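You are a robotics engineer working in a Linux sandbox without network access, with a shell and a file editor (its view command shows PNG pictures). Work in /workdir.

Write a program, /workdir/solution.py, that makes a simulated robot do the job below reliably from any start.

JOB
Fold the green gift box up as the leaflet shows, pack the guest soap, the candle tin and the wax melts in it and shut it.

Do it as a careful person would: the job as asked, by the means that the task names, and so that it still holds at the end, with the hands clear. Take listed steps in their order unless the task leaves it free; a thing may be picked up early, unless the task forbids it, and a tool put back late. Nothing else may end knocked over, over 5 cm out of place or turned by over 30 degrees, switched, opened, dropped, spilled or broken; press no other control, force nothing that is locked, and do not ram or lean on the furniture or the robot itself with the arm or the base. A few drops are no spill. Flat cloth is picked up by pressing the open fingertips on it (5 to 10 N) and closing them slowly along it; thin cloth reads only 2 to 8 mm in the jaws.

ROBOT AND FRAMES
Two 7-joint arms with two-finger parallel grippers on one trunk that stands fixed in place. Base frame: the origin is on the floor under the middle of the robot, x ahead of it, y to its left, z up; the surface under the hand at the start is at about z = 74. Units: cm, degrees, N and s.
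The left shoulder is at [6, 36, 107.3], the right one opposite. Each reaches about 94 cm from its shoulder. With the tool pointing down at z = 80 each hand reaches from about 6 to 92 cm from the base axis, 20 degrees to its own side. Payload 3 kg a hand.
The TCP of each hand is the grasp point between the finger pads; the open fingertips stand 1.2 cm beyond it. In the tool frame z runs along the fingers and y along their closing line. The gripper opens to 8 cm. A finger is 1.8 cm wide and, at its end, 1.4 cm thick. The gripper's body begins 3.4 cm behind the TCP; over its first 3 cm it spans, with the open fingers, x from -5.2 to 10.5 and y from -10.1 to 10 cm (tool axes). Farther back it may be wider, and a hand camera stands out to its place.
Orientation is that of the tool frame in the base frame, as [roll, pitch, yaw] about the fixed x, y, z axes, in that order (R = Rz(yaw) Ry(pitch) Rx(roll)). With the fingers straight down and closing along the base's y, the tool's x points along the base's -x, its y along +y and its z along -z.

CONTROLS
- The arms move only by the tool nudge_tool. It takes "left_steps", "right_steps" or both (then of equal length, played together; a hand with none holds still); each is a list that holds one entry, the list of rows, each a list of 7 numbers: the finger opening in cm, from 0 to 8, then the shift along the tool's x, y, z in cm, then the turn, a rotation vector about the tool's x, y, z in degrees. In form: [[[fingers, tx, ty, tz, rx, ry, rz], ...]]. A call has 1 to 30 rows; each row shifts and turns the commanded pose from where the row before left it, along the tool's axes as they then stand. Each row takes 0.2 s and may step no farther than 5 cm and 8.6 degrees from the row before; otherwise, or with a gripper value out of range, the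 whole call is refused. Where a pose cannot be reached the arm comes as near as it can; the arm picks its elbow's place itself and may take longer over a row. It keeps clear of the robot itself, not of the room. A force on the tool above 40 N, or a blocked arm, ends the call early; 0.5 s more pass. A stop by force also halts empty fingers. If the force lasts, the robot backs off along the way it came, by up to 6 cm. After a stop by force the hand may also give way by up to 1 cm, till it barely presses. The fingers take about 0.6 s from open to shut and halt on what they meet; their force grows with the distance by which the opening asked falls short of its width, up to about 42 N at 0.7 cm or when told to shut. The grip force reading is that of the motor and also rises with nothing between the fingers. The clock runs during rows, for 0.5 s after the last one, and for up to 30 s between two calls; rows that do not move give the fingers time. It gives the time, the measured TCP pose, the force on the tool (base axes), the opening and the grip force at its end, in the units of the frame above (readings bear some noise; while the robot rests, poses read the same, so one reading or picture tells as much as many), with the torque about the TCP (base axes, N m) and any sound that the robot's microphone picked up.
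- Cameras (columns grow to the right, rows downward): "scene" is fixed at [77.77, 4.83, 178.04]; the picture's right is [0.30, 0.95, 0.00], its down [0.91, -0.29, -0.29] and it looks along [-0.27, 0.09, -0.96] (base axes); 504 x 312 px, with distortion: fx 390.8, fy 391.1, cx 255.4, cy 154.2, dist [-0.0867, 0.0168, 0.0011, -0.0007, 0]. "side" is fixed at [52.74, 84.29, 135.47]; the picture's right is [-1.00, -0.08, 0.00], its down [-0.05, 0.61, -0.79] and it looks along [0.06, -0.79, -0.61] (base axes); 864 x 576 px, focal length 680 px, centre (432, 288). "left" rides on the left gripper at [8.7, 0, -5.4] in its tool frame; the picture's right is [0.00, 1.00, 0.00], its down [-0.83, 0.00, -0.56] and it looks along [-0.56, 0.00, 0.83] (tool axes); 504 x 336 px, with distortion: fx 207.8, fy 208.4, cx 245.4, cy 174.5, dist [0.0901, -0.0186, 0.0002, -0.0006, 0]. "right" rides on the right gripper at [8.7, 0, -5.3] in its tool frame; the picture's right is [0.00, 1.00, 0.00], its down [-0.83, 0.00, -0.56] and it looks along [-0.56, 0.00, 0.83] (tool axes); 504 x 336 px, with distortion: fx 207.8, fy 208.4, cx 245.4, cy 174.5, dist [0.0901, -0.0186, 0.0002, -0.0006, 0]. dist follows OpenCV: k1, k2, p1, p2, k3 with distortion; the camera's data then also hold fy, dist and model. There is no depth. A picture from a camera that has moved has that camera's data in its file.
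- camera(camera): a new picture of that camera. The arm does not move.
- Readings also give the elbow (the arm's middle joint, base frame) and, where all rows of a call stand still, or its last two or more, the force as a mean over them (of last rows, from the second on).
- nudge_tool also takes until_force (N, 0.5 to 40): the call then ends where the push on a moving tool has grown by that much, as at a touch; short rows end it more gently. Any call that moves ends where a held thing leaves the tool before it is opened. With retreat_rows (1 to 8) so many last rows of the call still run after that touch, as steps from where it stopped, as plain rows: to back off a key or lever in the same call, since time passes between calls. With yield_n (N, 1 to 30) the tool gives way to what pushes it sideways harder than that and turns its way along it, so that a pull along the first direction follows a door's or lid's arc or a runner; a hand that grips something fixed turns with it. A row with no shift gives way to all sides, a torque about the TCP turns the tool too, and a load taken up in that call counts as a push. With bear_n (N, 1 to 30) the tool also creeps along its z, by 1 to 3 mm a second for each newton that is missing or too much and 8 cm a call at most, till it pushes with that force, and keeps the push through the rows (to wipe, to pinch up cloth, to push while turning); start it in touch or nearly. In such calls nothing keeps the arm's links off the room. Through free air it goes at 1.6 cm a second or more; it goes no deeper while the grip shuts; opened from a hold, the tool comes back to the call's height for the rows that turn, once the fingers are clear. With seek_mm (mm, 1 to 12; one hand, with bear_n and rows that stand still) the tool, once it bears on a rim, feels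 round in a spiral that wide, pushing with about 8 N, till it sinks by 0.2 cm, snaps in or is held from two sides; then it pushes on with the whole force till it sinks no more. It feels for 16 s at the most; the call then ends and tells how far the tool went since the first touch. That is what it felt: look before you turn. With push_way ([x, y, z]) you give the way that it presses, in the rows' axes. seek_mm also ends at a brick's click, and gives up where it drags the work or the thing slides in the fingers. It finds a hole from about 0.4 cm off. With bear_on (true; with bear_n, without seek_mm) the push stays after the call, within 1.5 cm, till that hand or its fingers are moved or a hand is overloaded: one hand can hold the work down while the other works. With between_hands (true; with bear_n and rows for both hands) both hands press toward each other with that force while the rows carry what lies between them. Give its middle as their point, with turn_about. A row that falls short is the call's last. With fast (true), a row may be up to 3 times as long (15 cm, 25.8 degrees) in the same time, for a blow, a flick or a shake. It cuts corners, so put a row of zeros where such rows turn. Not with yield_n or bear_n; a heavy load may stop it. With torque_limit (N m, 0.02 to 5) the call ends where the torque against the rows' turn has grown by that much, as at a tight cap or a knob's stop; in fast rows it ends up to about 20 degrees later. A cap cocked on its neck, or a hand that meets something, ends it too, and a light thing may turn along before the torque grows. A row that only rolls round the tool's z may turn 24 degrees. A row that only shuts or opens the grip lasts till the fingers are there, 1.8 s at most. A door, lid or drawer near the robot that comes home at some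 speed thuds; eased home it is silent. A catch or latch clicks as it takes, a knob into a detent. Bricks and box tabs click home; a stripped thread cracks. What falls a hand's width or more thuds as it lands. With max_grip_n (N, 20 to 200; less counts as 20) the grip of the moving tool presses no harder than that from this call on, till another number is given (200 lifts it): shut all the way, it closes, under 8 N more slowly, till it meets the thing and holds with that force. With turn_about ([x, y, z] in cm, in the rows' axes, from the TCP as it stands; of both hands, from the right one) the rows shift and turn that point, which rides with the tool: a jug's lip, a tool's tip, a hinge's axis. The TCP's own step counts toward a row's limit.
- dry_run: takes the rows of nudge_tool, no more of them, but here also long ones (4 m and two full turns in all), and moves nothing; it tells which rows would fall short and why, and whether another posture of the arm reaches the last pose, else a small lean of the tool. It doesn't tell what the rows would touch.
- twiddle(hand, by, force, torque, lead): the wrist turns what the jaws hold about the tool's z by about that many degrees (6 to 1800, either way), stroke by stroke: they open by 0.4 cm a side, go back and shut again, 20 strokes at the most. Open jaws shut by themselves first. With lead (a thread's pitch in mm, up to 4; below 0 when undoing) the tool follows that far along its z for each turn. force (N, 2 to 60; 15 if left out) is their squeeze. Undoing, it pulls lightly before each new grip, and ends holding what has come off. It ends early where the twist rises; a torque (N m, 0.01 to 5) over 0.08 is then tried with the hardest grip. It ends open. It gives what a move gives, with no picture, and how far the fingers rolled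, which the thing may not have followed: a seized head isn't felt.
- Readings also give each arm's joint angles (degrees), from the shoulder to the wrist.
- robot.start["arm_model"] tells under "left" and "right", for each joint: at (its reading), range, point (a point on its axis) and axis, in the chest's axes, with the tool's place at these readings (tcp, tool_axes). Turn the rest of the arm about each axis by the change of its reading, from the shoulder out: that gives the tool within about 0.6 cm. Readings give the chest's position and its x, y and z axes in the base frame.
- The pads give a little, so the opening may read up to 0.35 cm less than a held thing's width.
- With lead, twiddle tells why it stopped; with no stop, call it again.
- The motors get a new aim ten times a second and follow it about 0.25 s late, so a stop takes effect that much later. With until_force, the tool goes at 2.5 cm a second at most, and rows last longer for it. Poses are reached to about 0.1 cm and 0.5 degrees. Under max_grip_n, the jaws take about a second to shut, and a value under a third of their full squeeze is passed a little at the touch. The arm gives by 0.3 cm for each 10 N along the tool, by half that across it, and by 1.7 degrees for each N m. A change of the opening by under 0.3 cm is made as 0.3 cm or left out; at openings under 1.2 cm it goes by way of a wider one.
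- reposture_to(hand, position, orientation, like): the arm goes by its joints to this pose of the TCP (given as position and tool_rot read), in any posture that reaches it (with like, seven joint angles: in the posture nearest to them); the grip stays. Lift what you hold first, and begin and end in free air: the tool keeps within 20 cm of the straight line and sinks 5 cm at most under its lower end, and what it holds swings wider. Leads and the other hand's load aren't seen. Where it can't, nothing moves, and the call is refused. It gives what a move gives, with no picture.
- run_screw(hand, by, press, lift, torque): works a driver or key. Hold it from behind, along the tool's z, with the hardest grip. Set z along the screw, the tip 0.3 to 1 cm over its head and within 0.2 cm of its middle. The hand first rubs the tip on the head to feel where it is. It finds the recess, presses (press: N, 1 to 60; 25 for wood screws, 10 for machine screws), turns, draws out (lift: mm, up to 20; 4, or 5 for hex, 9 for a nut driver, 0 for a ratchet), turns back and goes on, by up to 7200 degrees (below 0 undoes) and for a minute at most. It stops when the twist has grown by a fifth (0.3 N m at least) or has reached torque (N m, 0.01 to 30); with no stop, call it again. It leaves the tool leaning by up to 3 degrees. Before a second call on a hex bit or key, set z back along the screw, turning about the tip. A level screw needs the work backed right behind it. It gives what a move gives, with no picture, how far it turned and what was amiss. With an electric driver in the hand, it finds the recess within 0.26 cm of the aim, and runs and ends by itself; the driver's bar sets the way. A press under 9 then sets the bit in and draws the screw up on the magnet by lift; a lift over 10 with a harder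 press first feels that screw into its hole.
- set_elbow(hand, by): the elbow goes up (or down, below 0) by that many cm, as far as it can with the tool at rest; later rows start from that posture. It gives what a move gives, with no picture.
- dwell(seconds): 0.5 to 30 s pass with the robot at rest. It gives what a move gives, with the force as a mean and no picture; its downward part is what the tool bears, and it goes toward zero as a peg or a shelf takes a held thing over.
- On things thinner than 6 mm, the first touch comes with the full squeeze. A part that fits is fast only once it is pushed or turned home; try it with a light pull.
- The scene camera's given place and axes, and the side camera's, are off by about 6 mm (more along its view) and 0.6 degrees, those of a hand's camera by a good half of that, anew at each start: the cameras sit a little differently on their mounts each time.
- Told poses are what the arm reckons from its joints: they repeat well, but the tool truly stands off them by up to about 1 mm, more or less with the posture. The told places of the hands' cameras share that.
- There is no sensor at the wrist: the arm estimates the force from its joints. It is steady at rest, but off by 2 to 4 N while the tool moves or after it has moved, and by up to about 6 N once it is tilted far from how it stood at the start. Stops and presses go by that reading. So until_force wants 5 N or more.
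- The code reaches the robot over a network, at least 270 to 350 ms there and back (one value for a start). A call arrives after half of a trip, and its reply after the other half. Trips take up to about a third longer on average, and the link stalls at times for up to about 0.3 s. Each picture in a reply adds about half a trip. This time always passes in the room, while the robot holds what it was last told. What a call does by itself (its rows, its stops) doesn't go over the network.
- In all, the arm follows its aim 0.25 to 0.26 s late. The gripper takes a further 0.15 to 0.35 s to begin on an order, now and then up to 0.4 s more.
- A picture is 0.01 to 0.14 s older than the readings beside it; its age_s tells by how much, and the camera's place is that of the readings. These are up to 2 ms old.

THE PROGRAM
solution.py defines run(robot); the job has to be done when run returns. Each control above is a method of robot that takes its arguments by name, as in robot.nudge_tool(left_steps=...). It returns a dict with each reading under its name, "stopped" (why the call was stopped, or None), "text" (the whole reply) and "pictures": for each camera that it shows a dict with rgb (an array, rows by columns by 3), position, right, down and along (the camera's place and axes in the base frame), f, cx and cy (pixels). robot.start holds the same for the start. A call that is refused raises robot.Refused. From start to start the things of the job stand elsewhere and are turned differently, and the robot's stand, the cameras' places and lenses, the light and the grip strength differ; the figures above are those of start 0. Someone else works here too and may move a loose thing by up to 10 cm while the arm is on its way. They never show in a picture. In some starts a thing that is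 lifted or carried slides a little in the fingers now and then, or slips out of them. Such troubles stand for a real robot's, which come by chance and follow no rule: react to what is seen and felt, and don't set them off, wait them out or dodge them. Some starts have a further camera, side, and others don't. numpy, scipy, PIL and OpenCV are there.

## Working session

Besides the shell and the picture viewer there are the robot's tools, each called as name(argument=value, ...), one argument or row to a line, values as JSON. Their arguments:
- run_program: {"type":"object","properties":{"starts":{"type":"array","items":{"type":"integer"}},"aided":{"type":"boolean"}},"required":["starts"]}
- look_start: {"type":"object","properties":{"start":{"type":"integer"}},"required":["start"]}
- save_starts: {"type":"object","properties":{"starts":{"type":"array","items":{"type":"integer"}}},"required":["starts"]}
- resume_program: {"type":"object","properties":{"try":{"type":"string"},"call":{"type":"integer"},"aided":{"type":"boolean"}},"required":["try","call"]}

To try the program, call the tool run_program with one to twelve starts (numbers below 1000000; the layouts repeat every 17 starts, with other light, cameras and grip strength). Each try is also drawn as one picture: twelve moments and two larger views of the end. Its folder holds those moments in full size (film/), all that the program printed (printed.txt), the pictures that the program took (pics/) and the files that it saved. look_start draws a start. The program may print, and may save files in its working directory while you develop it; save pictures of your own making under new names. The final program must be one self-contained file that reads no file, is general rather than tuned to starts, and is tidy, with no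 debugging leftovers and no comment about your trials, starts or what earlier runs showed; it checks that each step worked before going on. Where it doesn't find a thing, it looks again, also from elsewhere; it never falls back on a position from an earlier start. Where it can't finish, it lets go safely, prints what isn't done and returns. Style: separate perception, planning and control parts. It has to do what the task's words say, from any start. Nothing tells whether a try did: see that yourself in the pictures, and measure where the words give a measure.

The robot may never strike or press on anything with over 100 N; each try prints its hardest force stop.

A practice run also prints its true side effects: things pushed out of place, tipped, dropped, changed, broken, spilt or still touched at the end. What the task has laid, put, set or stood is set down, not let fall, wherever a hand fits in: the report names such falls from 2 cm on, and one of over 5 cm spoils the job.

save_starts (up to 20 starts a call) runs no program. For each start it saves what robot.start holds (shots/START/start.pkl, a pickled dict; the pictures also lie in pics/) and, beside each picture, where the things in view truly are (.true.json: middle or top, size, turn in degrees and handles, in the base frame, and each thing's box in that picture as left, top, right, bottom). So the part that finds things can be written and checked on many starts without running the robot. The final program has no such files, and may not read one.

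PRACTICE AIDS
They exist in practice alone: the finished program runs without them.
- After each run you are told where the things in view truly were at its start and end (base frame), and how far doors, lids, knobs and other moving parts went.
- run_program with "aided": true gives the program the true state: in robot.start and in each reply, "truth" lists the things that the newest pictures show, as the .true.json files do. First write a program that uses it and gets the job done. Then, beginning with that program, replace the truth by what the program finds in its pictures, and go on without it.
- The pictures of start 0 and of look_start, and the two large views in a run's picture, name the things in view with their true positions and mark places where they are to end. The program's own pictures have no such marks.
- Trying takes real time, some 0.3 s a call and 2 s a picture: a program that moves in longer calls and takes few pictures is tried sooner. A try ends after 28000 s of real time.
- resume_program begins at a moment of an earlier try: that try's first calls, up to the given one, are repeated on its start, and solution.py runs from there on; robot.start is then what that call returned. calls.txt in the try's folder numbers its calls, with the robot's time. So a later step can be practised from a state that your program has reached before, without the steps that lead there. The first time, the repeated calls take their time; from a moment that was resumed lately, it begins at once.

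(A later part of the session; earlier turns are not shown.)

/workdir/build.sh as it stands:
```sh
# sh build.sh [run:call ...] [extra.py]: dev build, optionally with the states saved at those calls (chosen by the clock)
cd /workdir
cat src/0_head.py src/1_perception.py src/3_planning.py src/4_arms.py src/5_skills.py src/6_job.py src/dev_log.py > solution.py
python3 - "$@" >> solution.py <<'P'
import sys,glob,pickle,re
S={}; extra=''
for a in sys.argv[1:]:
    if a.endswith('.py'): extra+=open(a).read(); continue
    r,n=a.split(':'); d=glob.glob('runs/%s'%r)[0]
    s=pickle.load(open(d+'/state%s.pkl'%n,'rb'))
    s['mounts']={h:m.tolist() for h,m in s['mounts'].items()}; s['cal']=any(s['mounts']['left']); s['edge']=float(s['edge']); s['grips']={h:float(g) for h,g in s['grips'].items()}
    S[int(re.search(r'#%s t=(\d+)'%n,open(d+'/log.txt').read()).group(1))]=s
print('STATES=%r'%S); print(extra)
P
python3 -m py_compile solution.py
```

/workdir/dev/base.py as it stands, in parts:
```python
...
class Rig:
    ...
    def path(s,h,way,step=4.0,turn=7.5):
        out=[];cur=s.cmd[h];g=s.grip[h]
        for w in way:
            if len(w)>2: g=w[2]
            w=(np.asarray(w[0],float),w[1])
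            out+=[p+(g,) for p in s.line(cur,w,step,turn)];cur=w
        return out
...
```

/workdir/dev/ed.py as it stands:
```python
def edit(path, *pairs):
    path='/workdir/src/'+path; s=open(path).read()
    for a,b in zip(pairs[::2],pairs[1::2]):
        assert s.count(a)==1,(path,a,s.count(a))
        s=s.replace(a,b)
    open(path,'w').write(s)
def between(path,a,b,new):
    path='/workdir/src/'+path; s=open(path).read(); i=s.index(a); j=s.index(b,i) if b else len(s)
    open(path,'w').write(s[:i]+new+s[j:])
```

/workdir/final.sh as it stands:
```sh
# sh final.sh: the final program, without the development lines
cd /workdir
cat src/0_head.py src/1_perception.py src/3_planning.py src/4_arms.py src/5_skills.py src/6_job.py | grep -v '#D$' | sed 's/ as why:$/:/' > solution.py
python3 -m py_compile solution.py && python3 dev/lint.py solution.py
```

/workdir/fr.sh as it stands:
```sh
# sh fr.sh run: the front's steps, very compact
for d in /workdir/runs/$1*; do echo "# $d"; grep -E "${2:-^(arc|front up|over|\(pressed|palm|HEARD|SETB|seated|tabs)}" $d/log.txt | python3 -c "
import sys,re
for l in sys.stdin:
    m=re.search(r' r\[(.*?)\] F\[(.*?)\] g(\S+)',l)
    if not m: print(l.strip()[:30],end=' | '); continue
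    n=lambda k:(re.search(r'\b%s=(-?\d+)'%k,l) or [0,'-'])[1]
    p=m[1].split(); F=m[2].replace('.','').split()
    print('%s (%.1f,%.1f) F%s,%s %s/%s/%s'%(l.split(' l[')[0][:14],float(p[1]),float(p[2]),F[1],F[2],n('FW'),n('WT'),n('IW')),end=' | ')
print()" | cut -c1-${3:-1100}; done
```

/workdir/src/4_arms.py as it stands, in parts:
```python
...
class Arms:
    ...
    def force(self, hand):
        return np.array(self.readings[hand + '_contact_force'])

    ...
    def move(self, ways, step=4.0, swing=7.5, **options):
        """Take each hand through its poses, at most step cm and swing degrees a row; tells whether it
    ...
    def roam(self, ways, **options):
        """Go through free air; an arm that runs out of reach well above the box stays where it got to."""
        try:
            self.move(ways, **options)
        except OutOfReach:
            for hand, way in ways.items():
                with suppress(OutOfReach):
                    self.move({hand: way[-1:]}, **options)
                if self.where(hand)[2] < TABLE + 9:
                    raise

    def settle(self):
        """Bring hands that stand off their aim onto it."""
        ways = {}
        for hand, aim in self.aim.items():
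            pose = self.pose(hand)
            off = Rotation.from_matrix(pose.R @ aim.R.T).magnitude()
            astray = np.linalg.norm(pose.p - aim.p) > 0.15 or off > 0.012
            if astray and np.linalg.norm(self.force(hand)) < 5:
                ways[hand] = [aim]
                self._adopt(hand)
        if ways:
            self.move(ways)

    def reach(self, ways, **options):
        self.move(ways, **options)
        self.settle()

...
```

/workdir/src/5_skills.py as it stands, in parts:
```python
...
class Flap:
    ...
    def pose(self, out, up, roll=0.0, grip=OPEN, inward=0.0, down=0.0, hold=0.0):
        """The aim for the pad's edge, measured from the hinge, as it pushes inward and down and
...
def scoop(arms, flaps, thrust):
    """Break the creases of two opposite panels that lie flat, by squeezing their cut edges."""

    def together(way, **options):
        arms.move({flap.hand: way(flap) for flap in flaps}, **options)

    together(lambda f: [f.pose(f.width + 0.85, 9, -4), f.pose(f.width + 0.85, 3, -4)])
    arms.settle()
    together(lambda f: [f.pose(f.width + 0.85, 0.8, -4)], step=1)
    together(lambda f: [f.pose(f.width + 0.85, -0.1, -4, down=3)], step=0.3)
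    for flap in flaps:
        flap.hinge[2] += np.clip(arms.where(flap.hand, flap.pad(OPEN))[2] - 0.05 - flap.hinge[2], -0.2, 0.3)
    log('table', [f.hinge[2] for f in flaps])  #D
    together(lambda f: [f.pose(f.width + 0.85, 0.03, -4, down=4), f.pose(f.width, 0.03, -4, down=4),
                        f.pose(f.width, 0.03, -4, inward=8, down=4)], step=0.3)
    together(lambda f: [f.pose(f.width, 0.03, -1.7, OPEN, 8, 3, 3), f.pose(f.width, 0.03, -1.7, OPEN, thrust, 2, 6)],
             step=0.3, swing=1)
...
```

run_program(
  starts=[1,7,14,13,15,16],
  aided=true,
)

```text
start 1: the program ran to its end; ended at 862 s after 389 calls; force stops 0; side effects: none; picture: runs/123_start1/film.png
truly, at the start (base frame, cm): green gift box middle [57.3, 4.2, 74.1], turned -13.0 degrees; guest soap middle [42.4, -15.7, 75.1], turned 46.0 degrees; green gift box inside top [57.3, 4.3, 74.3], turned -13.0 degrees; candle tin middle [71.3, -14.5, 75.1], turned -150.0 degrees; wax melts middle [74.8, -27.8, 75.0], turned -30.0 degrees; green gift box back wall middle [59.9, 15.0, 74.1], turned to -0.0 degrees (shut 90.0, open 0.0); green gift box left back ear middle [49.5, 17.4, 74.1], turned to 0.0 degrees (shut 90.0, open 0.0); green gift box inner wall middle [53.4, -12.2, 74.1], turned to 0.0 degrees (shut 90.0, open 0.0); green gift box lid middle [62.3, 25.4, 74.1], turned to 0.0 degrees (shut 90.0, open 0.0); green gift box left side middle [46.9, 6.6, 74.1], turned to 0.0 degrees (shut 90.0, open 0.0); green gift box left lid wing middle [53.0, 27.9, 74.1], turned to 0.0 degrees (shut 90.0, open 0.0); green gift box wall top middle [54.1, -9.5, 74.1], turned to -0.0 degrees (shut 90.0, open 0.0); green gift box right back ear middle [70.2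, 12.5, 74.1], turned to 0.0 degrees (shut 90.0, open 0.0); green gift box front wall middle [54.7, -6.7, 74.1], turned to -0.0 degrees (shut 90.0, open 0.0); green gift box right lid wing middle [71.8, 23.5, 74.1], turned to 0.0 degrees (shut 90.0, open 0.0); green gift box left front ear middle [44.3, -4.3, 74.1], turned to -0.0 degrees (shut 90.0, open 0.0)
truly, at the end (base frame, cm): green gift box middle [53.2, 4.9, 74.1], turned -1.0 degrees; guest soap middle [55.5, 8.0, 75.4], turned 90.0 degrees; green gift box inside top [53.2, 5.1, 74.3], turned -1.0 degrees; candle tin middle [49.5, 7.3, 75.4], turned 134.0 degrees; wax melts middle [53.3, 1.0, 75.3], turned -91.0 degrees; green gift box wall top middle [53.1, -3.5, 79.2], turned to 89.7 degrees (shut 90.0, open 0.0); green gift box right front ear middle [58.3, -3.5, 76.7], turned to 89.6 degrees (shut 90.0, open 0.0); green gift box lid flap middle [53.1, -2.6, 77.0], turned to 86.8 degrees (shut 90.0, open 0.0); green gift box front wall middle [53.1, -3.8, 76.7], turned to 89.4 degrees (shut 90.0, open 0.0); green gift box inner wall middle [53.1, -3.1, 76.7], turned to 89.5 degrees (shut 90.0, open 0.0); green gift box lid middle [53.2, 5.6, 79.1], turned to 92.9 degrees (shut 90.0, open 0.0); green gift box left front ear middle [47.8, -3.4, 76.7], turned to 89.6 degrees (shut 90.0, open 0.0); green gift box right lid wing middle [60.9, 5.2, 77.1], turned to 89.0 degrees (shut 90.0, open 0.0); green gift box right side middle [61.3, 4.8, 76.7], turned to 89.3 degrees (shut 90.0, open 0.0); green gift box left lid wing middle [45.5, 5.4, 77.1], turned to 89.4 degrees (shut 90.0, open 0.0); green gift box left side middle [45.0, 5.0, 76.7], turned to 89.3 degrees (shut 90.0, open 0.0)
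truly, parts that move: green gift box back wall turns from 90 (shut) to 0 (open) degrees: -0 at the start, -0.1 to 90.5 on the way, 87.5 at the end; green gift box left back ear turns from 90 (shut) to 0 (open) degrees: 0 at the start, -9.2 to 170.8 on the way, 89.4 at the end; green gift box inner wall turns from 90 (shut) to 0 (open) degrees: 0 at the start, 0 to 107.1 on the way, 89.5 at the end; green gift box lid turns from 90 (shut) to 0 (open) degrees: 0 at the start, -1.4 to 92.9 on the way, 92.9 at the end; green gift box left side turns from 90 (shut) to 0 (open) degrees: 0 at the start, 0 to 141.4 on the way, 89.3 at the end; green gift box left lid wing turns from 90 (shut) to 0 (open) degrees: 0 at the start, 0 to 163 on the way, 89.4 at the end; green gift box wall top turns from 90 (shut) to 0 (open) degrees: -0 at the start, -0 to 98 on the way, 89.7 at the end; green gift box right back ear turns from 90 (shut) to 0 (open) degrees: 0 at the start, -16.5 to 171 on the way, 89.4 at the end
The box is folded, packed and shut.

start 7: the program ran to its end; ended at 934 s after 426 calls; force stops 0; side effects: none; picture: runs/123_start7/film.png
truly, at the start (base frame, cm): green gift box middle [60.3, 12.1, 74.1], turned 7.0 degrees; guest soap middle [62.8, -20.6, 75.1], turned 101.0 degrees; green gift box inside top [60.3, 12.3, 74.3], turned 7.0 degrees; candle tin middle [75.5, -21.7, 75.1], turned 33.0 degrees; wax melts middle [78.4, -7.5, 75.0], turned -159.0 degrees; green gift box left back ear middle [48.4, 21.9, 74.1], turned to 0.0 degrees (shut 90.0, open 0.0); green gift box back wall middle [59.0, 23.2, 74.1], turned to -0.0 degrees (shut 90.0, open 0.0); green gift box left side middle [49.7, 10.9, 74.1], turned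 to -0.0 degrees (shut 90.0, open 0.0); green gift box left lid wing middle [48.1, 33.0, 74.1], turned to 0.0 degrees (shut 90.0, open 0.0); green gift box lid middle [57.7, 33.8, 74.1], turned to 0.0 degrees (shut 90.0, open 0.0); green gift box right back ear middle [69.6, 24.4, 74.1], turned to 0.0 degrees (shut 90.0, open 0.0); green gift box left front ear middle [51.0, -0.3, 74.1], turned to -0.0 degrees (shut 90.0, open 0.0); green gift box right side middle [70.9, 13.4, 74.1], turned to -0.0 degrees (shut 90.0, open 0.0); green gift box front wall middle [61.6, 1.0, 74.1], turned to -0.0 degrees (shut 90.0, open 0.0); green gift box inner wall middle [62.3, -4.6, 74.1], turned to 0.0 degrees (shut 90.0, open 0.0); green gift box right lid wing middle [67.3, 35.3, 74.1], turned to 0.0 degrees (shut 90.0, open 0.0)
truly, at the end (base frame, cm): green gift box middle [56.0, 6.1, 74.1], turned 3.0 degrees; guest soap middle [58.3, 9.6, 75.4], turned 93.0 degrees; green gift box inside top [56.0, 6.3, 74.3], turned 3.0 degrees; candle tin middle [52.3, 8.3, 75.4], turned -53.0 degrees; wax melts middle [56.2, 2.4, 75.3], turned -87.0 degrees; green gift box wall top middle [56.5, -2.2, 79.2], turned to 89.3 degrees (shut 90.0, open 0.0); green gift box right front ear middle [61.7, -1.9, 76.7], turned to 89.6 degrees (shut 90.0, open 0.0); green gift box lid flap middle [56.4, -1.4, 76.9], turned to 86.6 degrees (shut 90.0, open 0.0); green gift box front wall middle [56.5, -2.5, 76.7], turned to 89.4 degrees (shut 90.0, open 0.0); green gift box inner wall middle [56.5, -1.8, 76.7], turned to 89.9 degrees (shut 90.0, open 0.0); green gift box lid middle [56.0, 6.8, 79.1], turned to 93.1 degrees (shut 90.0, open 0.0); green gift box left front ear middle [51.2,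 -2.5, 76.7], turned to 89.6 degrees (shut 90.0, open 0.0); green gift box right lid wing middle [63.7, 7.0, 77.1], turned to 89.4 degrees (shut 90.0, open 0.0); green gift box right side middle [64.2, 6.6, 76.7], turned to 89.3 degrees (shut 90.0, open 0.0); green gift box left lid wing middle [48.3, 6.1, 77.1], turned to 89.9 degrees (shut 90.0, open 0.0); green gift box left side middle [47.8, 5.7, 76.7], turned to 89.3 degrees (shut 90.0, open 0.0)
truly, parts that move: green gift box left back ear turns from 90 (shut) to 0 (open) degrees: 0 at the start, -6.7 to 167.5 on the way, 89.5 at the end; green gift box back wall turns from 90 (shut) to 0 (open) degrees: -0 at the start, -0.9 to 90.5 on the way, 87.5 at the end; green gift box left side turns from 90 (shut) to 0 (open) degrees: -0 at the start, -0 to 139.8 on the way, 89.3 at the end; green gift box left lid wing turns from 90 (shut) to 0 (open) degrees: 0 at the start, 0 to 163.6 on the way, 89.9 at the end; green gift box lid turns from 90 (shut) to 0 (open) degrees: 0 at the start, -1.4 to 93.1 on the way, 93.1 at the end; green gift box right back ear turns from 90 (shut) to 0 (open) degrees: 0 at the start, -17.4 to 167.6 on the way, 89.4 at the end; green gift box left front ear turns from 90 (shut) to 0 (open) degrees: -0 at the start, -6.6 to 167.4 on the way, 89.6 at the end; green gift box right side turns from 90 (shut) to 0 (open) degrees: -0 at the start, -0 to 145.2 on the way, 89.3 at the end
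Setback: a finger slid off the edge of its panel
The box is folded, packed and shut.

start 14: the program ran to its end; ended at 916 s after 418 calls; force stops 0; side effects: none; picture: runs/123_start14/film.png
truly, at the start (base frame, cm): green gift box middle [57.9, -1.8, 74.1], turned 8.0 degrees; guest soap middle [73.3, -24.1, 75.1], turned -170.0 degrees; green gift box inside top [57.9, -1.6, 74.3], turned 8.0 degrees; candle tin middle [46.3, -23.3, 75.1], turned -152.0 degrees; wax melts middle [58.0, -31.9, 75.0], turned 76.0 degrees; green gift box left back ear middle [45.9, 7.8, 74.1], turned to 0.0 degrees (shut 90.0, open 0.0); green gift box left side middle [47.4, -3.2, 74.1], turned to -0.0 degrees (shut 90.0, open 0.0); green gift box back wall middle [56.4, 9.3, 74.1], turned to -0.0 degrees (shut 90.0, open 0.0); green gift box left lid wing middle [45.4, 18.9, 74.1], turned to 0.0 degrees (shut 90.0, open 0.0); green gift box left front ear middle [48.9, -14.4, 74.1], turned to -0.0 degrees (shut 90.0, open 0.0); green gift box lid middle [55.0, 19.8, 74.1], turned to 0.0 degrees (shut 90.0, open 0.0); green gift box inner wall middle [60.2, -18.4, 74.1], turned to 0.0 degrees (shut 90.0, open 0.0); green gift box wall top middle [59.8, -15.7, 74.1], turned to -0.0 degrees (shut 90.0, open 0.0); green gift box right back ear middle [67.0, 10.7, 74.1], turned to 0.0 degrees (shut 90.0, open 0.0); green gift box front wall middle [59.4, -12.9, 74.1], turned to -0.0 degrees (shut 90.0, open 0.0); green gift box right side middle [68.5, -0.3, 74.1], turned to -0.0 degrees (shut 90.0, open 0.0)
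truly, at the end (base frame, cm): green gift box middle [49.4, 5.2, 74.1], turned -4.0 degrees; green gift box inside top [49.4, 5.4, 74.3], turned -4.0 degrees; candle tin middle [46.2, 8.0, 75.4], turned -66.0 degrees; wax melts middle [49.4, 1.3, 75.3], turned 86.0 degrees; green gift box wall top middle [48.9, -3.1, 79.2], turned to 88.9 degrees (shut 90.0, open 0.0); green gift box right front ear middle [54.1, -3.5, 76.7], turned to 89.6 degrees (shut 90.0, open 0.0); green gift box lid flap middle [49.0, -2.3, 77.0], turned to 86.7 degrees (shut 90.0, open 0.0); green gift box front wall middle [48.9, -3.5, 76.7], turned to 89.4 degrees (shut 90.0, open 0.0); green gift box inner wall middle [48.9, -2.8, 76.7], turned to 90.3 degrees (shut 90.0, open 0.0); green gift box lid middle [49.5, 5.9, 79.1], turned to 93.0 degrees (shut 90.0, open 0.0); green gift box left front ear middle [43.7, -2.8, 76.7], turned to 89.6 degrees (shut 90.0, open 0.0); green gift box right lid wing middle [57.2, 5.1, 77.1], turned to 89.5 degrees (shut 90.0, open 0.0); green gift box right side middle [57.6, 4.7, 76.7], turned to 89.3 degrees (shut 90.0, open 0.0); green gift box left lid wing middle [41.8, 6.1, 77.1], turned to 90.1 degrees (shut 90.0, open 0.0); green gift box left side middle [41.3, 5.7, 76.7], turned to 89.3 degrees (shut 90.0, open 0.0); green gift box right back ear middle [55.3, 13.2, 76.7], turned to 89.5 degrees (shut 90.0, open 0.0)
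truly, parts that move: green gift box left back ear turns from 90 (shut) to 0 (open) degrees: 0 at the start, -7.5 to 167.2 on the way, 89.4 at the end; green gift box left side turns from 90 (shut) to 0 (open) degrees: -0 at the start, -0 to 140.6 on the way, 89.3 at the end; green gift box back wall turns from 90 (shut) to 0 (open) degrees: -0 at the start, -0.1 to 90.5 on the way, 87.5 at the end; green gift box left lid wing turns from 90 (shut) to 0 (open) degrees: 0 at the start, 0 to 164.2 on the way, 90.1 at the end; green gift box left front ear turns from 90 (shut) to 0 (open) degrees: -0 at the start, -7.4 to 170 on the way, 89.6 at the end; green gift box lid turns from 90 (shut) to 0 (open) degrees: 0 at the start, -0.1 to 93 on the way, 93 at the end; green gift box inner wall turns from 90 (shut) to 0 (open) degrees: 0 at the start, 0 to 108.9 on the way, 90.3 at the end; green gift box wall top turns from 90 (shut) to 0 (open) degrees: -0 at the start, -0.1 to 96.3 on the way, 88.9 at the end
Setback: stopped in row 4 (right hand): the held thing left the tool; the commanded pose is now the measured one
The box is folded, packed and shut.

start 13: the program ran to its end; ended at 893 s after 406 calls; force stops 0; side effects: none; picture: runs/123_start13/film.png
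truly, at the start (base frame, cm): green gift box middle [46.4, 10.0, 74.1], turned -7.0 degrees; guest soap middle [43.7, -23.3, 75.1], turned 124.0 degrees; green gift box inside top [46.5, 10.1, 74.3], turned -7.0 degrees; candle tin middle [57.9, -13.5, 75.1], turned 131.0 degrees; wax melts middle [70.6, -15.6, 75.0], turned 172.0 degrees; green gift box back wall middle [47.8, 21.1, 74.1], turned to -0.0 degrees (shut 90.0, open 0.0); green gift box right back ear middle [58.4, 19.7, 74.1], turned to 0.0 degrees (shut 90.0, open 0.0); green gift box right side middle [57.0, 8.7, 74.1], turned to -0.0 degrees (shut 90.0, open 0.0); green gift box left back ear middle [37.3, 22.3, 74.1], turned to 0.0 degrees (shut 90.0, open 0.0); green gift box left side middle [35.9, 11.3, 74.1], turned to -0.0 degrees (shut 90.0, open 0.0); green gift box lid middle [49.1, 31.6, 74.1], turned to 0.0 degrees (shut 90.0, open 0.0); green gift box right lid wing middle [58.7, 30.8, 74.1], turned to 0.0 degrees (shut 90.0, open 0.0); green gift box front wall middle [45.1, -1.1, 74.1], turned to -0.0 degrees (shut 90.0, open 0.0); green gift box right front ear middle [55.6, -2.5, 74.1], turned to -0.0 degrees (shut 90.0, open 0.0); green gift box inner wall middle [44.4, -6.7, 74.1], turned to 0.0 degrees (shut 90.0, open 0.0); green gift box wall top middle [44.7, -3.9, 74.1], turned to -0.0 degrees (shut 90.0, open 0.0)
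truly, at the end (base frame, cm): green gift box middle [45.6, 4.5, 74.1], turned 2.0 degrees; guest soap middle [47.8, 7.8, 75.4], turned 92.0 degrees; green gift box inside top [45.6, 4.6, 74.3], turned 2.0 degrees; candle tin middle [41.5, 6.8, 75.4], turned 46.0 degrees; wax melts middle [45.7, 0.6, 75.3], turned 92.0 degrees; green gift box wall top middle [45.8, -3.9, 79.2], turned to 89.6 degrees (shut 90.0, open 0.0); green gift box right front ear middle [51.1, -3.7, 76.7], turned to 89.6 degrees (shut 90.0, open 0.0); green gift box lid flap middle [45.8, -3.0, 76.9], turned to 86.7 degrees (shut 90.0, open 0.0); green gift box front wall middle [45.8, -4.2, 76.7], turned to 89.4 degrees (shut 90.0, open 0.0); green gift box inner wall middle [45.8, -3.5, 76.7], turned to 89.6 degrees (shut 90.0, open 0.0); green gift box lid middle [45.5, 5.2, 79.1], turned to 93.0 degrees (shut 90.0, open 0.0); green gift box left front ear middle [40.6, -4.0, 76.7], turned to 89.6 degrees (shut 90.0, open 0.0); green gift box right lid wing middle [53.3, 5.1, 77.1], turned to 89.0 degrees (shut 90.0, open 0.0); green gift box right side middle [53.7, 4.7, 76.7], turned to 89.3 degrees (shut 90.0, open 0.0); green gift box left lid wing middle [37.8, 4.6, 77.1], turned to 89.5 degrees (shut 90.0, open 0.0); green gift box left side middle [37.4, 4.2, 76.7], turned to 89.3 degrees (shut 90.0, open 0.0)
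truly, parts that move: green gift box back wall turns from 90 (shut) to 0 (open) degrees: -0 at the start, -0.1 to 90.5 on the way, 87.5 at the end; green gift box right back ear turns from 90 (shut) to 0 (open) degrees: 0 at the start, -18.2 to 167.2 on the way, 89.5 at the end; green gift box right side turns from 90 (shut) to 0 (open) degrees: -0 at the start, -0 to 145.6 on the way, 89.3 at the end; green gift box left back ear turns from 90 (shut) to 0 (open) degrees: 0 at the start, -9 to 167.5 on the way, 89.5 at the end; green gift box left side turns from 90 (shut) to 0 (open) degrees: -0 at the start, -0 to 141.4 on the way, 89.3 at the end; green gift box lid turns from 90 (shut) to 0 (open) degrees: 0 at the start, 0 to 93 on the way, 93 at the end; green gift box right lid wing turns from 90 (shut) to 0 (open) degrees: 0 at the start, 0 to 162.4 on the way, 89 at the end; green gift box front wall turns from 90 (shut) to 0 (open) degrees: -0 at the start, -0.1 to 90.7 on the way, 89.4 at the end
The box is folded, packed and shut.

start 15: the program ran to its end; ended at 964 s after 434 calls; force stops 0; side effects: none; picture: runs/123_start15/film.png
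truly, at the start (base frame, cm): green gift box middle [72.4, 14.4, 74.1], turned -7.0 degrees; guest soap middle [53.7, -16.2, 75.1], turned -103.0 degrees; green gift box inside top [72.4, 14.6, 74.3], turned -7.0 degrees; candle tin middle [54.6, -32.6, 75.1], turned 14.0 degrees; wax melts middle [79.8, -17.2, 75.0], turned -90.0 degrees; green gift box left back ear middle [63.1, 26.7, 74.1], turned to 0.0 degrees (shut 90.0, open 0.0); green gift box left side middle [61.8, 15.7, 74.1], turned to -0.0 degrees (shut 90.0, open 0.0); green gift box left lid wing middle [65.4, 37.6, 74.1], turned to 0.0 degrees (shut 90.0, open 0.0); green gift box back wall middle [73.7, 25.5, 74.1], turned to -0.0 degrees (shut 90.0, open 0.0); green gift box left front ear middle [60.5, 4.5, 74.1], turned to -0.0 degrees (shut 90.0, open 0.0); green gift box lid middle [75.0, 36.1, 74.1], turned to 0.0 degrees (shut 90.0, open 0.0); green gift box inner wall middle [70.4, -2.3, 74.1], turned to 0.0 degrees (shut 90.0, open 0.0); green gift box front wall middle [71.0, 3.3, 74.1], turned to -0.0 degrees (shut 90.0, open 0.0); green gift box wall top middle [70.7, 0.5, 74.1], turned to -0.0 degrees (shut 90.0, open 0.0); green gift box right back ear middle [84.3, 24.2, 74.1], turned to 0.0 degrees (shut 90.0, open 0.0); green gift box lid flap middle [76.2, 46.2, 74.1], turned to 0.0 degrees (shut 90.0, open 0.0)
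truly, at the end (base frame, cm): green gift box middle [61.4, 2.2, 74.1], turned -3.0 degrees; guest soap middle [63.8, 5.4, 75.4], turned -93.0 degrees; green gift box inside top [61.4, 2.4, 74.3], turned -3.0 degrees; candle tin middle [57.8, 5.2, 75.4], turned 100.0 degrees; wax melts middle [61.3, -1.5, 75.3], turned -93.0 degrees; green gift box wall top middle [60.9, -6.1, 79.2], turned to 88.8 degrees (shut 90.0, open 0.0); green gift box right front ear middle [66.1, -6.4, 76.7], turned to 89.6 degrees (shut 90.0, open 0.0); green gift box front wall middle [60.9, -6.4, 76.7], turned to 89.4 degrees (shut 90.0, open 0.0); green gift box inner wall middle [60.9, -5.7, 76.7], turned to 90.4 degrees (shut 90.0, open 0.0); green gift box lid flap middle [61.0, -5.3, 76.4], turned to 85.1 degrees (shut 90.0, open 0.0); green gift box lid middle [61.4, 2.9, 78.8], turned to 94.6 degrees (shut 90.0, open 0.0); green gift box left front ear middle [55.7, -5.8, 76.7], turned to 89.6 degrees (shut 90.0, open 0.0); green gift box right side middle [69.5, 1.8, 76.7], turned to 89.7 degrees (shut 90.0, open 0.0); green gift box right lid wing middle [69.1, 2.2, 76.9], turned to 90.7 degrees (shut 90.0, open 0.0); green gift box left lid wing middle [53.7, 3.1, 76.9], turned to 90.6 degrees (shut 90.0, open 0.0); green gift box left side middle [53.2, 2.7, 76.7], turned to 89.6 degrees (shut 90.0, open 0.0)
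truly, parts that move: green gift box left back ear turns from 90 (shut) to 0 (open) degrees: 0 at the start, -11.4 to 170.3 on the way, 89.9 at the end; green gift box left side turns from 90 (shut) to 0 (open) degrees: -0 at the start, -0 to 142.5 on the way, 89.6 at the end; green gift box left lid wing turns from 90 (shut) to 0 (open) degrees: 0 at the start, 0 to 163.9 on the way, 90.6 at the end; green gift box back wall turns from 90 (shut) to 0 (open) degrees: -0 at the start, -0.1 to 90.5 on the way, 87.7 at the end; green gift box left front ear turns from 90 (shut) to 0 (open) degrees: -0 at the start, -11.2 to 167 on the way, 89.6 at the end; green gift box lid turns from 90 (shut) to 0 (open) degrees: 0 at the start, -1.4 to 94.7 on the way, 94.6 at the end; green gift box inner wall turns from 90 (shut) to 0 (open) degrees: 0 at the start, 0 to 109.8 on the way, 90.4 at the end; green gift box front wall turns from 90 (shut) to 0 (open) degrees: -0 at the start, -0.1 to 90.6 on the way, 89.4 at the end
The box is folded, packed and shut.

start 16: the program ran to its end; ended at 1006 s after 450 calls; force stops 0; side effects: none; picture: runs/123_start16/film.png
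truly, at the start (base frame, cm): green gift box middle [64.9, 9.3, 74.1], turned -25.0 degrees; guest soap middle [62.9, -27.1, 75.1], turned -127.0 degrees; green gift box inside top [65.0, 9.5, 74.3], turned -25.0 degrees; candle tin middle [89.0, -27.6, 75.1], turned -88.0 degrees; wax melts middle [61.6, -40.0, 75.0], turned 161.0 degrees; green gift box left side middle [55.2, 13.8, 74.1], turned to 0.0 degrees (shut 90.0, open 0.0); green gift box left front ear middle [50.5, 3.5, 74.1], turned to -0.0 degrees (shut 90.0, open 0.0); green gift box left back ear middle [59.9, 23.9, 74.1], turned to 0.0 degrees (shut 90.0, open 0.0); green gift box front wall middle [60.2, -0.9, 74.1], turned to -0.0 degrees (shut 90.0, open 0.0); green gift box wall top middle [59.0, -3.4, 74.1], turned to -0.0 degrees (shut 90.0, open 0.0); green gift box inner wall middle [57.9, -6.0, 74.1], turned to 0.0 degrees (shut 90.0, open 0.0); green gift box back wall middle [69.6, 19.4, 74.1], turned to -0.0 degrees (shut 90.0, open 0.0); green gift box right side middle [74.6, 4.8, 74.1], turned to 0.0 degrees (shut 90.0, open 0.0); green gift box right front ear middle [69.9, -5.4, 74.1], turned to -0.0 degrees (shut 90.0, open 0.0); green gift box left lid wing middle [65.4, 33.5, 74.1], turned to 0.0 degrees (shut 90.0, open 0.0); green gift box right back ear middle [79.2, 14.9, 74.1], turned to 0.0 degrees (shut 90.0, open 0.0)
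truly, at the end (base frame, cm): green gift box middle [61.2, 2.1, 74.1], turned -2.0 degrees; guest soap middle [63.8, 4.9, 75.4], turned -92.0 degrees; green gift box inside top [61.2, 2.2, 74.3], turned -2.0 degrees; wax melts middle [61.2, -1.8, 75.3], turned 88.0 degrees; green gift box wall top middle [60.9, -6.3, 79.2], turned to 89.2 degrees (shut 90.0, open 0.0); green gift box right front ear middle [66.1, -6.5, 76.7], turned to 89.6 degrees (shut 90.0, open 0.0); green gift box front wall middle [60.9, -6.6, 76.7], turned to 89.4 degrees (shut 90.0, open 0.0); green gift box lid flap middle [60.9, -5.4, 76.8], turned to 86.4 degrees (shut 90.0, open 0.0); green gift box inner wall middle [60.9, -5.9, 76.7], turned to 90.0 degrees (shut 90.0, open 0.0); green gift box lid middle [61.2, 2.8, 79.0], turned to 93.3 degrees (shut 90.0, open 0.0); green gift box left front ear middle [55.6, -6.1, 76.7], turned to 89.6 degrees (shut 90.0, open 0.0); green gift box right lid wing middle [68.9, 2.2, 77.1], turned to 89.2 degrees (shut 90.0, open 0.0); green gift box right side middle [69.4, 1.7, 76.7], turned to 89.4 degrees (shut 90.0, open 0.0); green gift box left lid wing middle [53.5, 2.8, 77.1], turned to 89.8 degrees (shut 90.0, open 0.0); green gift box left side middle [53.0, 2.4, 76.7], turned to 89.4 degrees (shut 90.0, open 0.0); green gift box right back ear middle [66.9, 10.2, 76.7], turned to 89.5 degrees (shut 90.0, open 0.0)
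truly, parts that move: green gift box left side turns from 90 (shut) to 0 (open) degrees: 0 at the start, 0 to 140.9 on the way, 89.4 at the end; green gift box left front ear turns from 90 (shut) to 0 (open) degrees: -0 at the start, -8.3 to 167.3 on the way, 89.6 at the end; green gift box left back ear turns from 90 (shut) to 0 (open) degrees: 0 at the start, -8.5 to 167.2 on the way, 89.4 at the end; green gift box front wall turns from 90 (shut) to 0 (open) degrees: -0 at the start, -0.1 to 90.7 on the way, 89.4 at the end; green gift box wall top turns from 90 (shut) to 0 (open) degrees: -0 at the start, -0 to 96.6 on the way, 89.2 at the end; green gift box inner wall turns from 90 (shut) to 0 (open) degrees: 0 at the start, 0 to 106.2 on the way, 90 at the end; green gift box back wall turns from 90 (shut) to 0 (open) degrees: -0 at the start, -0.8 to 90.5 on the way, 87.5 at the end; green gift box right side turns from 90 (shut) to 0 (open) degrees: 0 at the start, 0 to 145.1 on the way, 89.4 at the end
The box is folded, packed and shut.
```

```bash
cd /workdir && sh fr.sh 123 '^(front up|over l|\(pressed|centred|palm|HEARD)' 260; sed -n '/== shut/,$p' runs/123_start15/log.txt | sed -E 's/ ([FN](BE|FE|S)|FW|IW|WT)=-?[0-9]+//g; s/  +/ /g' | cut -c1-150 | tail -12; grep -B8 -A2 SETBACK runs/123_start7/log.txt | cut -c1-190
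```

```text
# /workdir/runs/123_start1
front up (-5.8,9.2) F-2,1 84/4/28 | over (-9.9,5.6) F-5,2 91/20/46 | (pressed (-9.3,3.7) F1,9 90/79/44 | centred (-8.1,1.7) F-1,2 89/72/101 | palm (-8.1,1.2) F-0,1 89/71/102 | HEARD click, click #220 | 
# /workdir/runs/123_start13
front up (-5.6,9.3) F-3,1 86/4/27 | over (-9.8,5.8) F-6,1 91/19/45 | (pressed (-9.2,3.9) F0,6 90/76/43 | centred (-8.2,1.8) F-0,-1 90/70/109 | palm (-8.2,0.9) F0,3 90/78/101 | HEARD click, click #235 | 
# /workdir/runs/123_start14
front up (-5.7,9.3) F1,1 86/4/24 | over (-9.8,5.7) F-4,3 91/26/40 | (pressed (-9.2,3.9) F1,9 91/80/38 | centred (-8.2,1.7) F0,0 90/70/109 | HEARD click, click #213 | palm (-8.4,0.8) F2,5 90/81/98 | 
# /workdir/runs/123_start15
front up (-5.8,9.2) F-5,1 85/5/27 | over (-9.9,5.7) F-8,0 91/20/44 | (pressed (-9.4,4.1) F-4,12 90/68/46 | centred (-7.8,1.8) F-2,-2 89/83/83 | palm (-8.0,1.3) F-2,-1 89/78/91 | HEARD click, click #253 | 
# /workdir/runs/123_start16
front up (-5.7,9.2) F-2,0 86/4/26 | over (-9.9,5.8) F-6,2 91/20/43 | (pressed (-9.4,3.8) F-1,8 91/83/40 | centred (-8.3,1.8) F-1,0 90/74/106 | palm (-8.3,0.9) F-1,2 90/77/102 | HEARD click, click #242 | 
# /workdir/runs/123_start7
front up (-5.8,9.3) F-2,-2 84/5/28 | over (-9.7,5.7) F-4,2 91/19/45 | (pressed (-9.2,3.8) F-0,7 91/75/44 | centred (-8.4,1.7) F0,0 90/74/106 | palm (-8.2,0.9) F1,3 90/70/108 | HEARD click, click #253 | 
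tuck l[-0.05 5.8 5.66] F[ 1. 3. -0.] g7.1 r[-0.03 -8.05 5.73] F[-2. -9. 6.] g8.0 BW=88 F=102 L=74 Nw=91 [61.4, 2.3] -3.0 0 #421
lid 79 l[-0.07 5.63 5.23] F[-2. 2. 4.] g7.1 r[-0.01 -8.19 5.72] F[-2. -6. 7.] g8.0 BW=89 F=100 L=79 Nw=91 [61.4, 2.3] -3.0 0 #422
off l[-0.07 5.66 5.2 ] F[-2. 2. 3.] g7.1 r[ -0.06 -12.63 6.22] F[-2. -2. -2.] g8.0 BW=89 F=94 L=80 Nw=91 [61.4, 2.3] -3.0 0 #423
lid 85 l[-0.1 5.6 4.64] F[1. 2. 3.] g7.1 r[ -0.06 -12.64 6.19] F[-2. -2. -2.] g8.0 BW=88 F=92 L=86 Nw=91 [61.4, 2.3] -3.0 0 #424
OFF right [-0.03 -0.02 -0.85] [ 39. 34. -15. 113. 77. 40. -123.] #425
lid 90 l[-0.09 5.7 4.6 ] F[2. 1. 1.] g7.1 r[-0.03 -5.71 5.36] F[-3. -2. 2.] g8.0 BW=88 F=86 L=94 Nw=91 [61.4, 2.2] -3.0 0 #426
pressed True l[-0.15 7.61 12.58] F[1. 1. 0.] g7.1 r[-0.01 -5.67 5.24] F[-5. -2. 9.] g8.0 Fw=91 F=85 L=95 Nw=91 [61.4, 2.2] -3.0 0 #428
OFF right [-0.04 -0.03 -0.92] [ 40. 34. -15. 112. 78. 41. -123.] #429
OFF right [ 0.02 0.08 -0.82] [ 39. 14. -21. 120. 60. 47. -110.] #430
SEEN 0.87 [61.46 1.98] -3.0 LOCKED BW=84 Fw=96 F=88 L=92 Nw=182 err [ 0.06 -0.22] 0.0 Fw=6 Nw=91 #434
ITEMS g[2.33 3.43] 91 e0.2/4 c*[-3.66 2.64] 0 e0.4/0 w[ 0.19 -3.89] 87 e0.4/0 #434
END t=963 real=1053 l[ 4.91 22.04 29.12] F[-2. -0. 3.] g8.0 r[ 4.88 -11.87 23. ] F[-2. -2. 2.] g8.0 Fw=91 F=85 L=95 Nw=91 [61.4, 2.2] -3.0 0 #434
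ITEMS c[ 75.65 -21.72] 0 e0.1/0 g*[ 60.59 -24.96] 102 e0.2/2 w*[ 49.59 -23.11] 20 e0.1/0 #179
== break the creases of the flap and the inner wall 0 #179 t=369
table [np.float64(74.07439197844967), np.float64(74.06071994058063)] l[ 0.3  30.91  0.38] F[-2. -2.  7.] g8.0 r[ -0.1  -15.99   0.38] F[-0. -1.  5.] g8.0 FFE=91 FS=77 Fw=17 NFE=89 NS=74 Nw=1
squeezed 26.4 l[-0.25 30.04  0.22] F[ 0. 22.  6.] g8.0 r[  0.02 -15.11   0.26] F[ -0. -24.   0.] g8.0 FFE=91 FS=77 Fw=17 NFE=89 NS=74 Nw=18 [54.8, 6.6] 1.0 0 #185
scoop 6 26.4 24.8 21.5 l[-0.34 30.12  0.42] F[ 1. 25.  2.] g8.0 r[ -0.01 -14.94   0.77] F[ -1. -21.   2.] g8.0 FFE=91 FS=77 Fw=17 F=5 IW=5 NFE=89 NS=74 Nw=18 WT=4 [54.9, 6.5] 1.0 0 #186
scoop 12 26.7 24.2 22.3 l[ 0.23 29.95  0.65] F[-0. 24.  2.] g8.0 r[ -0.24 -14.92   1.14] F[ -3. -22.   3.] g8.0 FFE=91 FS=77 Fw=17 F=11 IW=9 NFE=89 NS=74 Nw=18 WT=8 [54.9, 6.6] 2.0 0 #187
scoop 18 26.9 22.5 23.3 l[ 0.23 29.88  0.91] F[-0. 23.  3.] g8.0 r[ -0.21 -14.71   1.54] F[ -2. -22.   7.] g8.0 FFE=91 FS=77 Fw=17 F=17 IW=13 NFE=89 NS=74 Nw=18 WT=12 [54.9, 6.6] 2.0 0 #188
scoop 24 27.1 0.1 2.1 l[-0.27 29.74  1.07] F[ 1. -0.  1.] g8.0 r[ -0.15 -12.67   1.61] F[-2. -1.  2.] g8.0 FFE=91 FS=77 Fw=17 F=5 NFE=89 NS=74 Nw=18 WT=-1 [54.9, 5.7] 1.0 0 #189
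SETBACK a finger slid off the edge of its panel l[-0.27 29.74  1.07] F[ 1. -0.  1.] g8.0 r[ -0.15 -12.67   1.61] F[-2. -1.  2.] g8.0 FFE=91 FS=77 Fw=17 F=5 NFE=89 NS=74 Nw=18 WT=-1 [54.9, 5.
SEEN 0.95 [54.9  5.8] 1.5  FBE=90 FFE=89 FS=77 Fw=18 NBE=91 NFE=88 NS=75 Nw=18 err [0. 0.] 0.5 F=-5 #197
ITEMS c[ 75.65 -21.72] 0 e0.1/0 g*[ 60.57 -24.94] 102 e0.2/2 w*[ 49.59 -23.11] 20 e0.1/0 #197
```

```bash
cd /workdir && for d in runs/123_*; do echo "# $d"; awk '/^==/{s=$2" "$3" "$4" "$5} /^(OFF|SHORT|STOP|ELBOW|REFUSED|SETBACK|MOVED)/{gsub(/ +/," "); print "  "s": "substr($0,1,38), $NF}' $d/log.txt | cut -c1-90 | awk '{k=$1$2$3$4$5$6; if(k!=p) print; p=k}'; done | head -90
```

```text
# runs/123_start1
  crease the front wall: OFF left [ 0.16 -0.1 -0.81] [ 40. 18.  #193
  lock the front wall: OFF right [ 0.2 -0.13 -1.17] [ 40. 6.  #224
  raise the back wall: OFF right [ 0. 0.12 -0.84] [ 31. 3. -4 #244
  fold the wings in: MOVED green gift box [0. 0.8 3.5] #253 #253
# runs/123_start13
  break the creases of: ELBOW [3.4, -40.39, 139.6] #112 #112
  lock the front wall: OFF right [ 0.14 0.14 -1.11] [ 46. -3. #239
  raise the back wall: OFF right [ 0.03 0.11 -0.85] [ 41. -7. #259
  fold the wings in: MOVED green gift box [0. 0.8 3.5] #270 #270
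  fold the flap in: OFF right [ 0.05 0.05 -0.86] [ 39. -5. #301
  pack the box 2: MOVED wax melts [ 0.6 -4.2 0. ] #353 #353
# runs/123_start14
  crease the front wall: OFF left [ 0.03 0.06 -0.83] [ 30. 11.  #191
  lock the front wall: OFF left [-0. 0.11 -0.81] [ 34. 2. -12 #194
  lock the front wall: OFF right [ 0.19 0.03 -1.31] [ 30. 6.  #217
  raise the back wall: OFF right [-0.02 0.15 -0.96] [ 31. 4.  #237
  fold the wings in: MOVED green gift box [-0.1 0.8 3.6] #2 #246
  bring the blank within: OFF right [ 0.03 -0. -0.92] [ 37. -1.  #287
  pack the box 0: STOP stopped in row 4 (right hand): th #303
  pack the box 0: SETBACK stopped in row 4 (right hand): #303
  shut the lid 0: OFF right [ 0.02 -0. -0.82] [ 33. 16.  #398
# runs/123_start15
  turn the back ears: OFF right [-0.02 -0.04 -0.82] [ 13. 20 #172
  crease the front wall: OFF left [-0.11 -0.02 -0.88] [ 44. 12. #225
  lock the front wall: OFF left [-0.06 -0. -0.86] [ 35. 18. - #230
  lock the front wall: OFF right [ 0.08 0.02 -1.56] [ 22. 22. #257
  raise the back wall: OFF right [ 0.03 0.05 -1.04] [ 45. 20. #278
  bring the blank within: MOVED green gift box [0.1 0.8 3.5] #29 #298
  fold the flap in: OFF right [-0.13 0.27 -1.02] [ 39. 14. #331
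  shut the lid 0: OFF right [-0.04 0.02 -0.86] [ 37. 32. #418
# runs/123_start16
  measure how the cameras: REFUSED right it found no way there; n #0
  crease the front wall: OFF left [ 0.07 -0.06 -0.9 ] [ 46. 13. #217
  lock the front wall: OFF left [ 0.07 -0.03 -0.83] [ 33. 18. #222
  lock the front wall: OFF right [ 0.17 -0.04 -1.45] [ 26. 20 #246
  raise the back wall: OFF right [ 0. 0.17 -1.2 ] [ 46. 18. - #267
  bring the blank within: MOVED green gift box [0. 0.8 3.4] #287 #287
  fold the flap in: OFF right [-0.04 0.03 -0.98] [ 39. 15. #321
  shut the lid 0: OFF right [-0.02 0.04 -0.84] [ 34. 29. #429
# runs/123_start7
  break the creases of: SETBACK a finger slid off the edge of  #189
  crease the front wall: OFF left [ 0.06 0.1 -0.88] [ 44. -0. - #225
  lock the front wall: OFF left [ 0.04 0.06 -0.92] [ 39. 7. - #230
  lock the front wall: OFF right [ 0.2 -0.02 -1.36] [ 28. 12. #257
  raise the back wall: OFF right [-0.1 0.03 -1.03] [ 43. 9. - #278
  fold the wings in: MOVED green gift box [-0.1 0.8 3.4] #2 #288
  fold the flap in: OFF right [-0.1 -0.05 -0.98] [ 40. 12. #321
```

```bash
cd /workdir && python3 - <<'E'
import sys; sys.path.insert(0,'dev')
from ed import *
edit('src/4_arms.py','''    def settle(self):
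        """Bring hands that stand off their aim onto it."""''','''    def settle(self, *free):
        """Bring hands that stand off their aim onto it, unless they press on something; the force that is read
        at a hand known to be free may be well off."""''',
'''np.linalg.norm(self.force(hand)) < 5:''','''np.linalg.norm(self.force(hand)) < (12 if hand in free else 5):''',
'''        self.move(ways, **options)
        self.settle()
''','''        self.move(ways, **options)
        self.settle(*ways)
''')
edit('src/5_skills.py','''    together(lambda f: [f.pose(f.width + 0.85, 9, -4), f.pose(f.width + 0.85, 3, -4)])
    arms.settle()
''','''    arms.reach({f.hand: [f.pose(f.width + 0.85, up, -4) for up in (9, 3)] for f in flaps})
''')
E
grep -n "settle" src/*.py; sh final.sh && cp solution.py rework_solution.py; rm -rf src_bak4; cp -r src src_bak4; sh build.sh
```

```text
src/4_arms.py:135:    def settle(self):
src/4_arms.py:150:        self.settle()
src/5_skills.py:118:    arms.settle()
undefined: []
unused: ['run']
long lines: [] lines 1874
Traceback (most recent call last):
  File "<stdin>", line 3, in <module>
  File "/workdir/dev/ed.py", line 2, in edit
    path='/workdir/src/'+path; s=open(path).read()
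                                 ~~~~^^^^^^
FileNotFoundError: [Errno 2] No such file or directory: '/workdir/src/src/4_arms.py'
```

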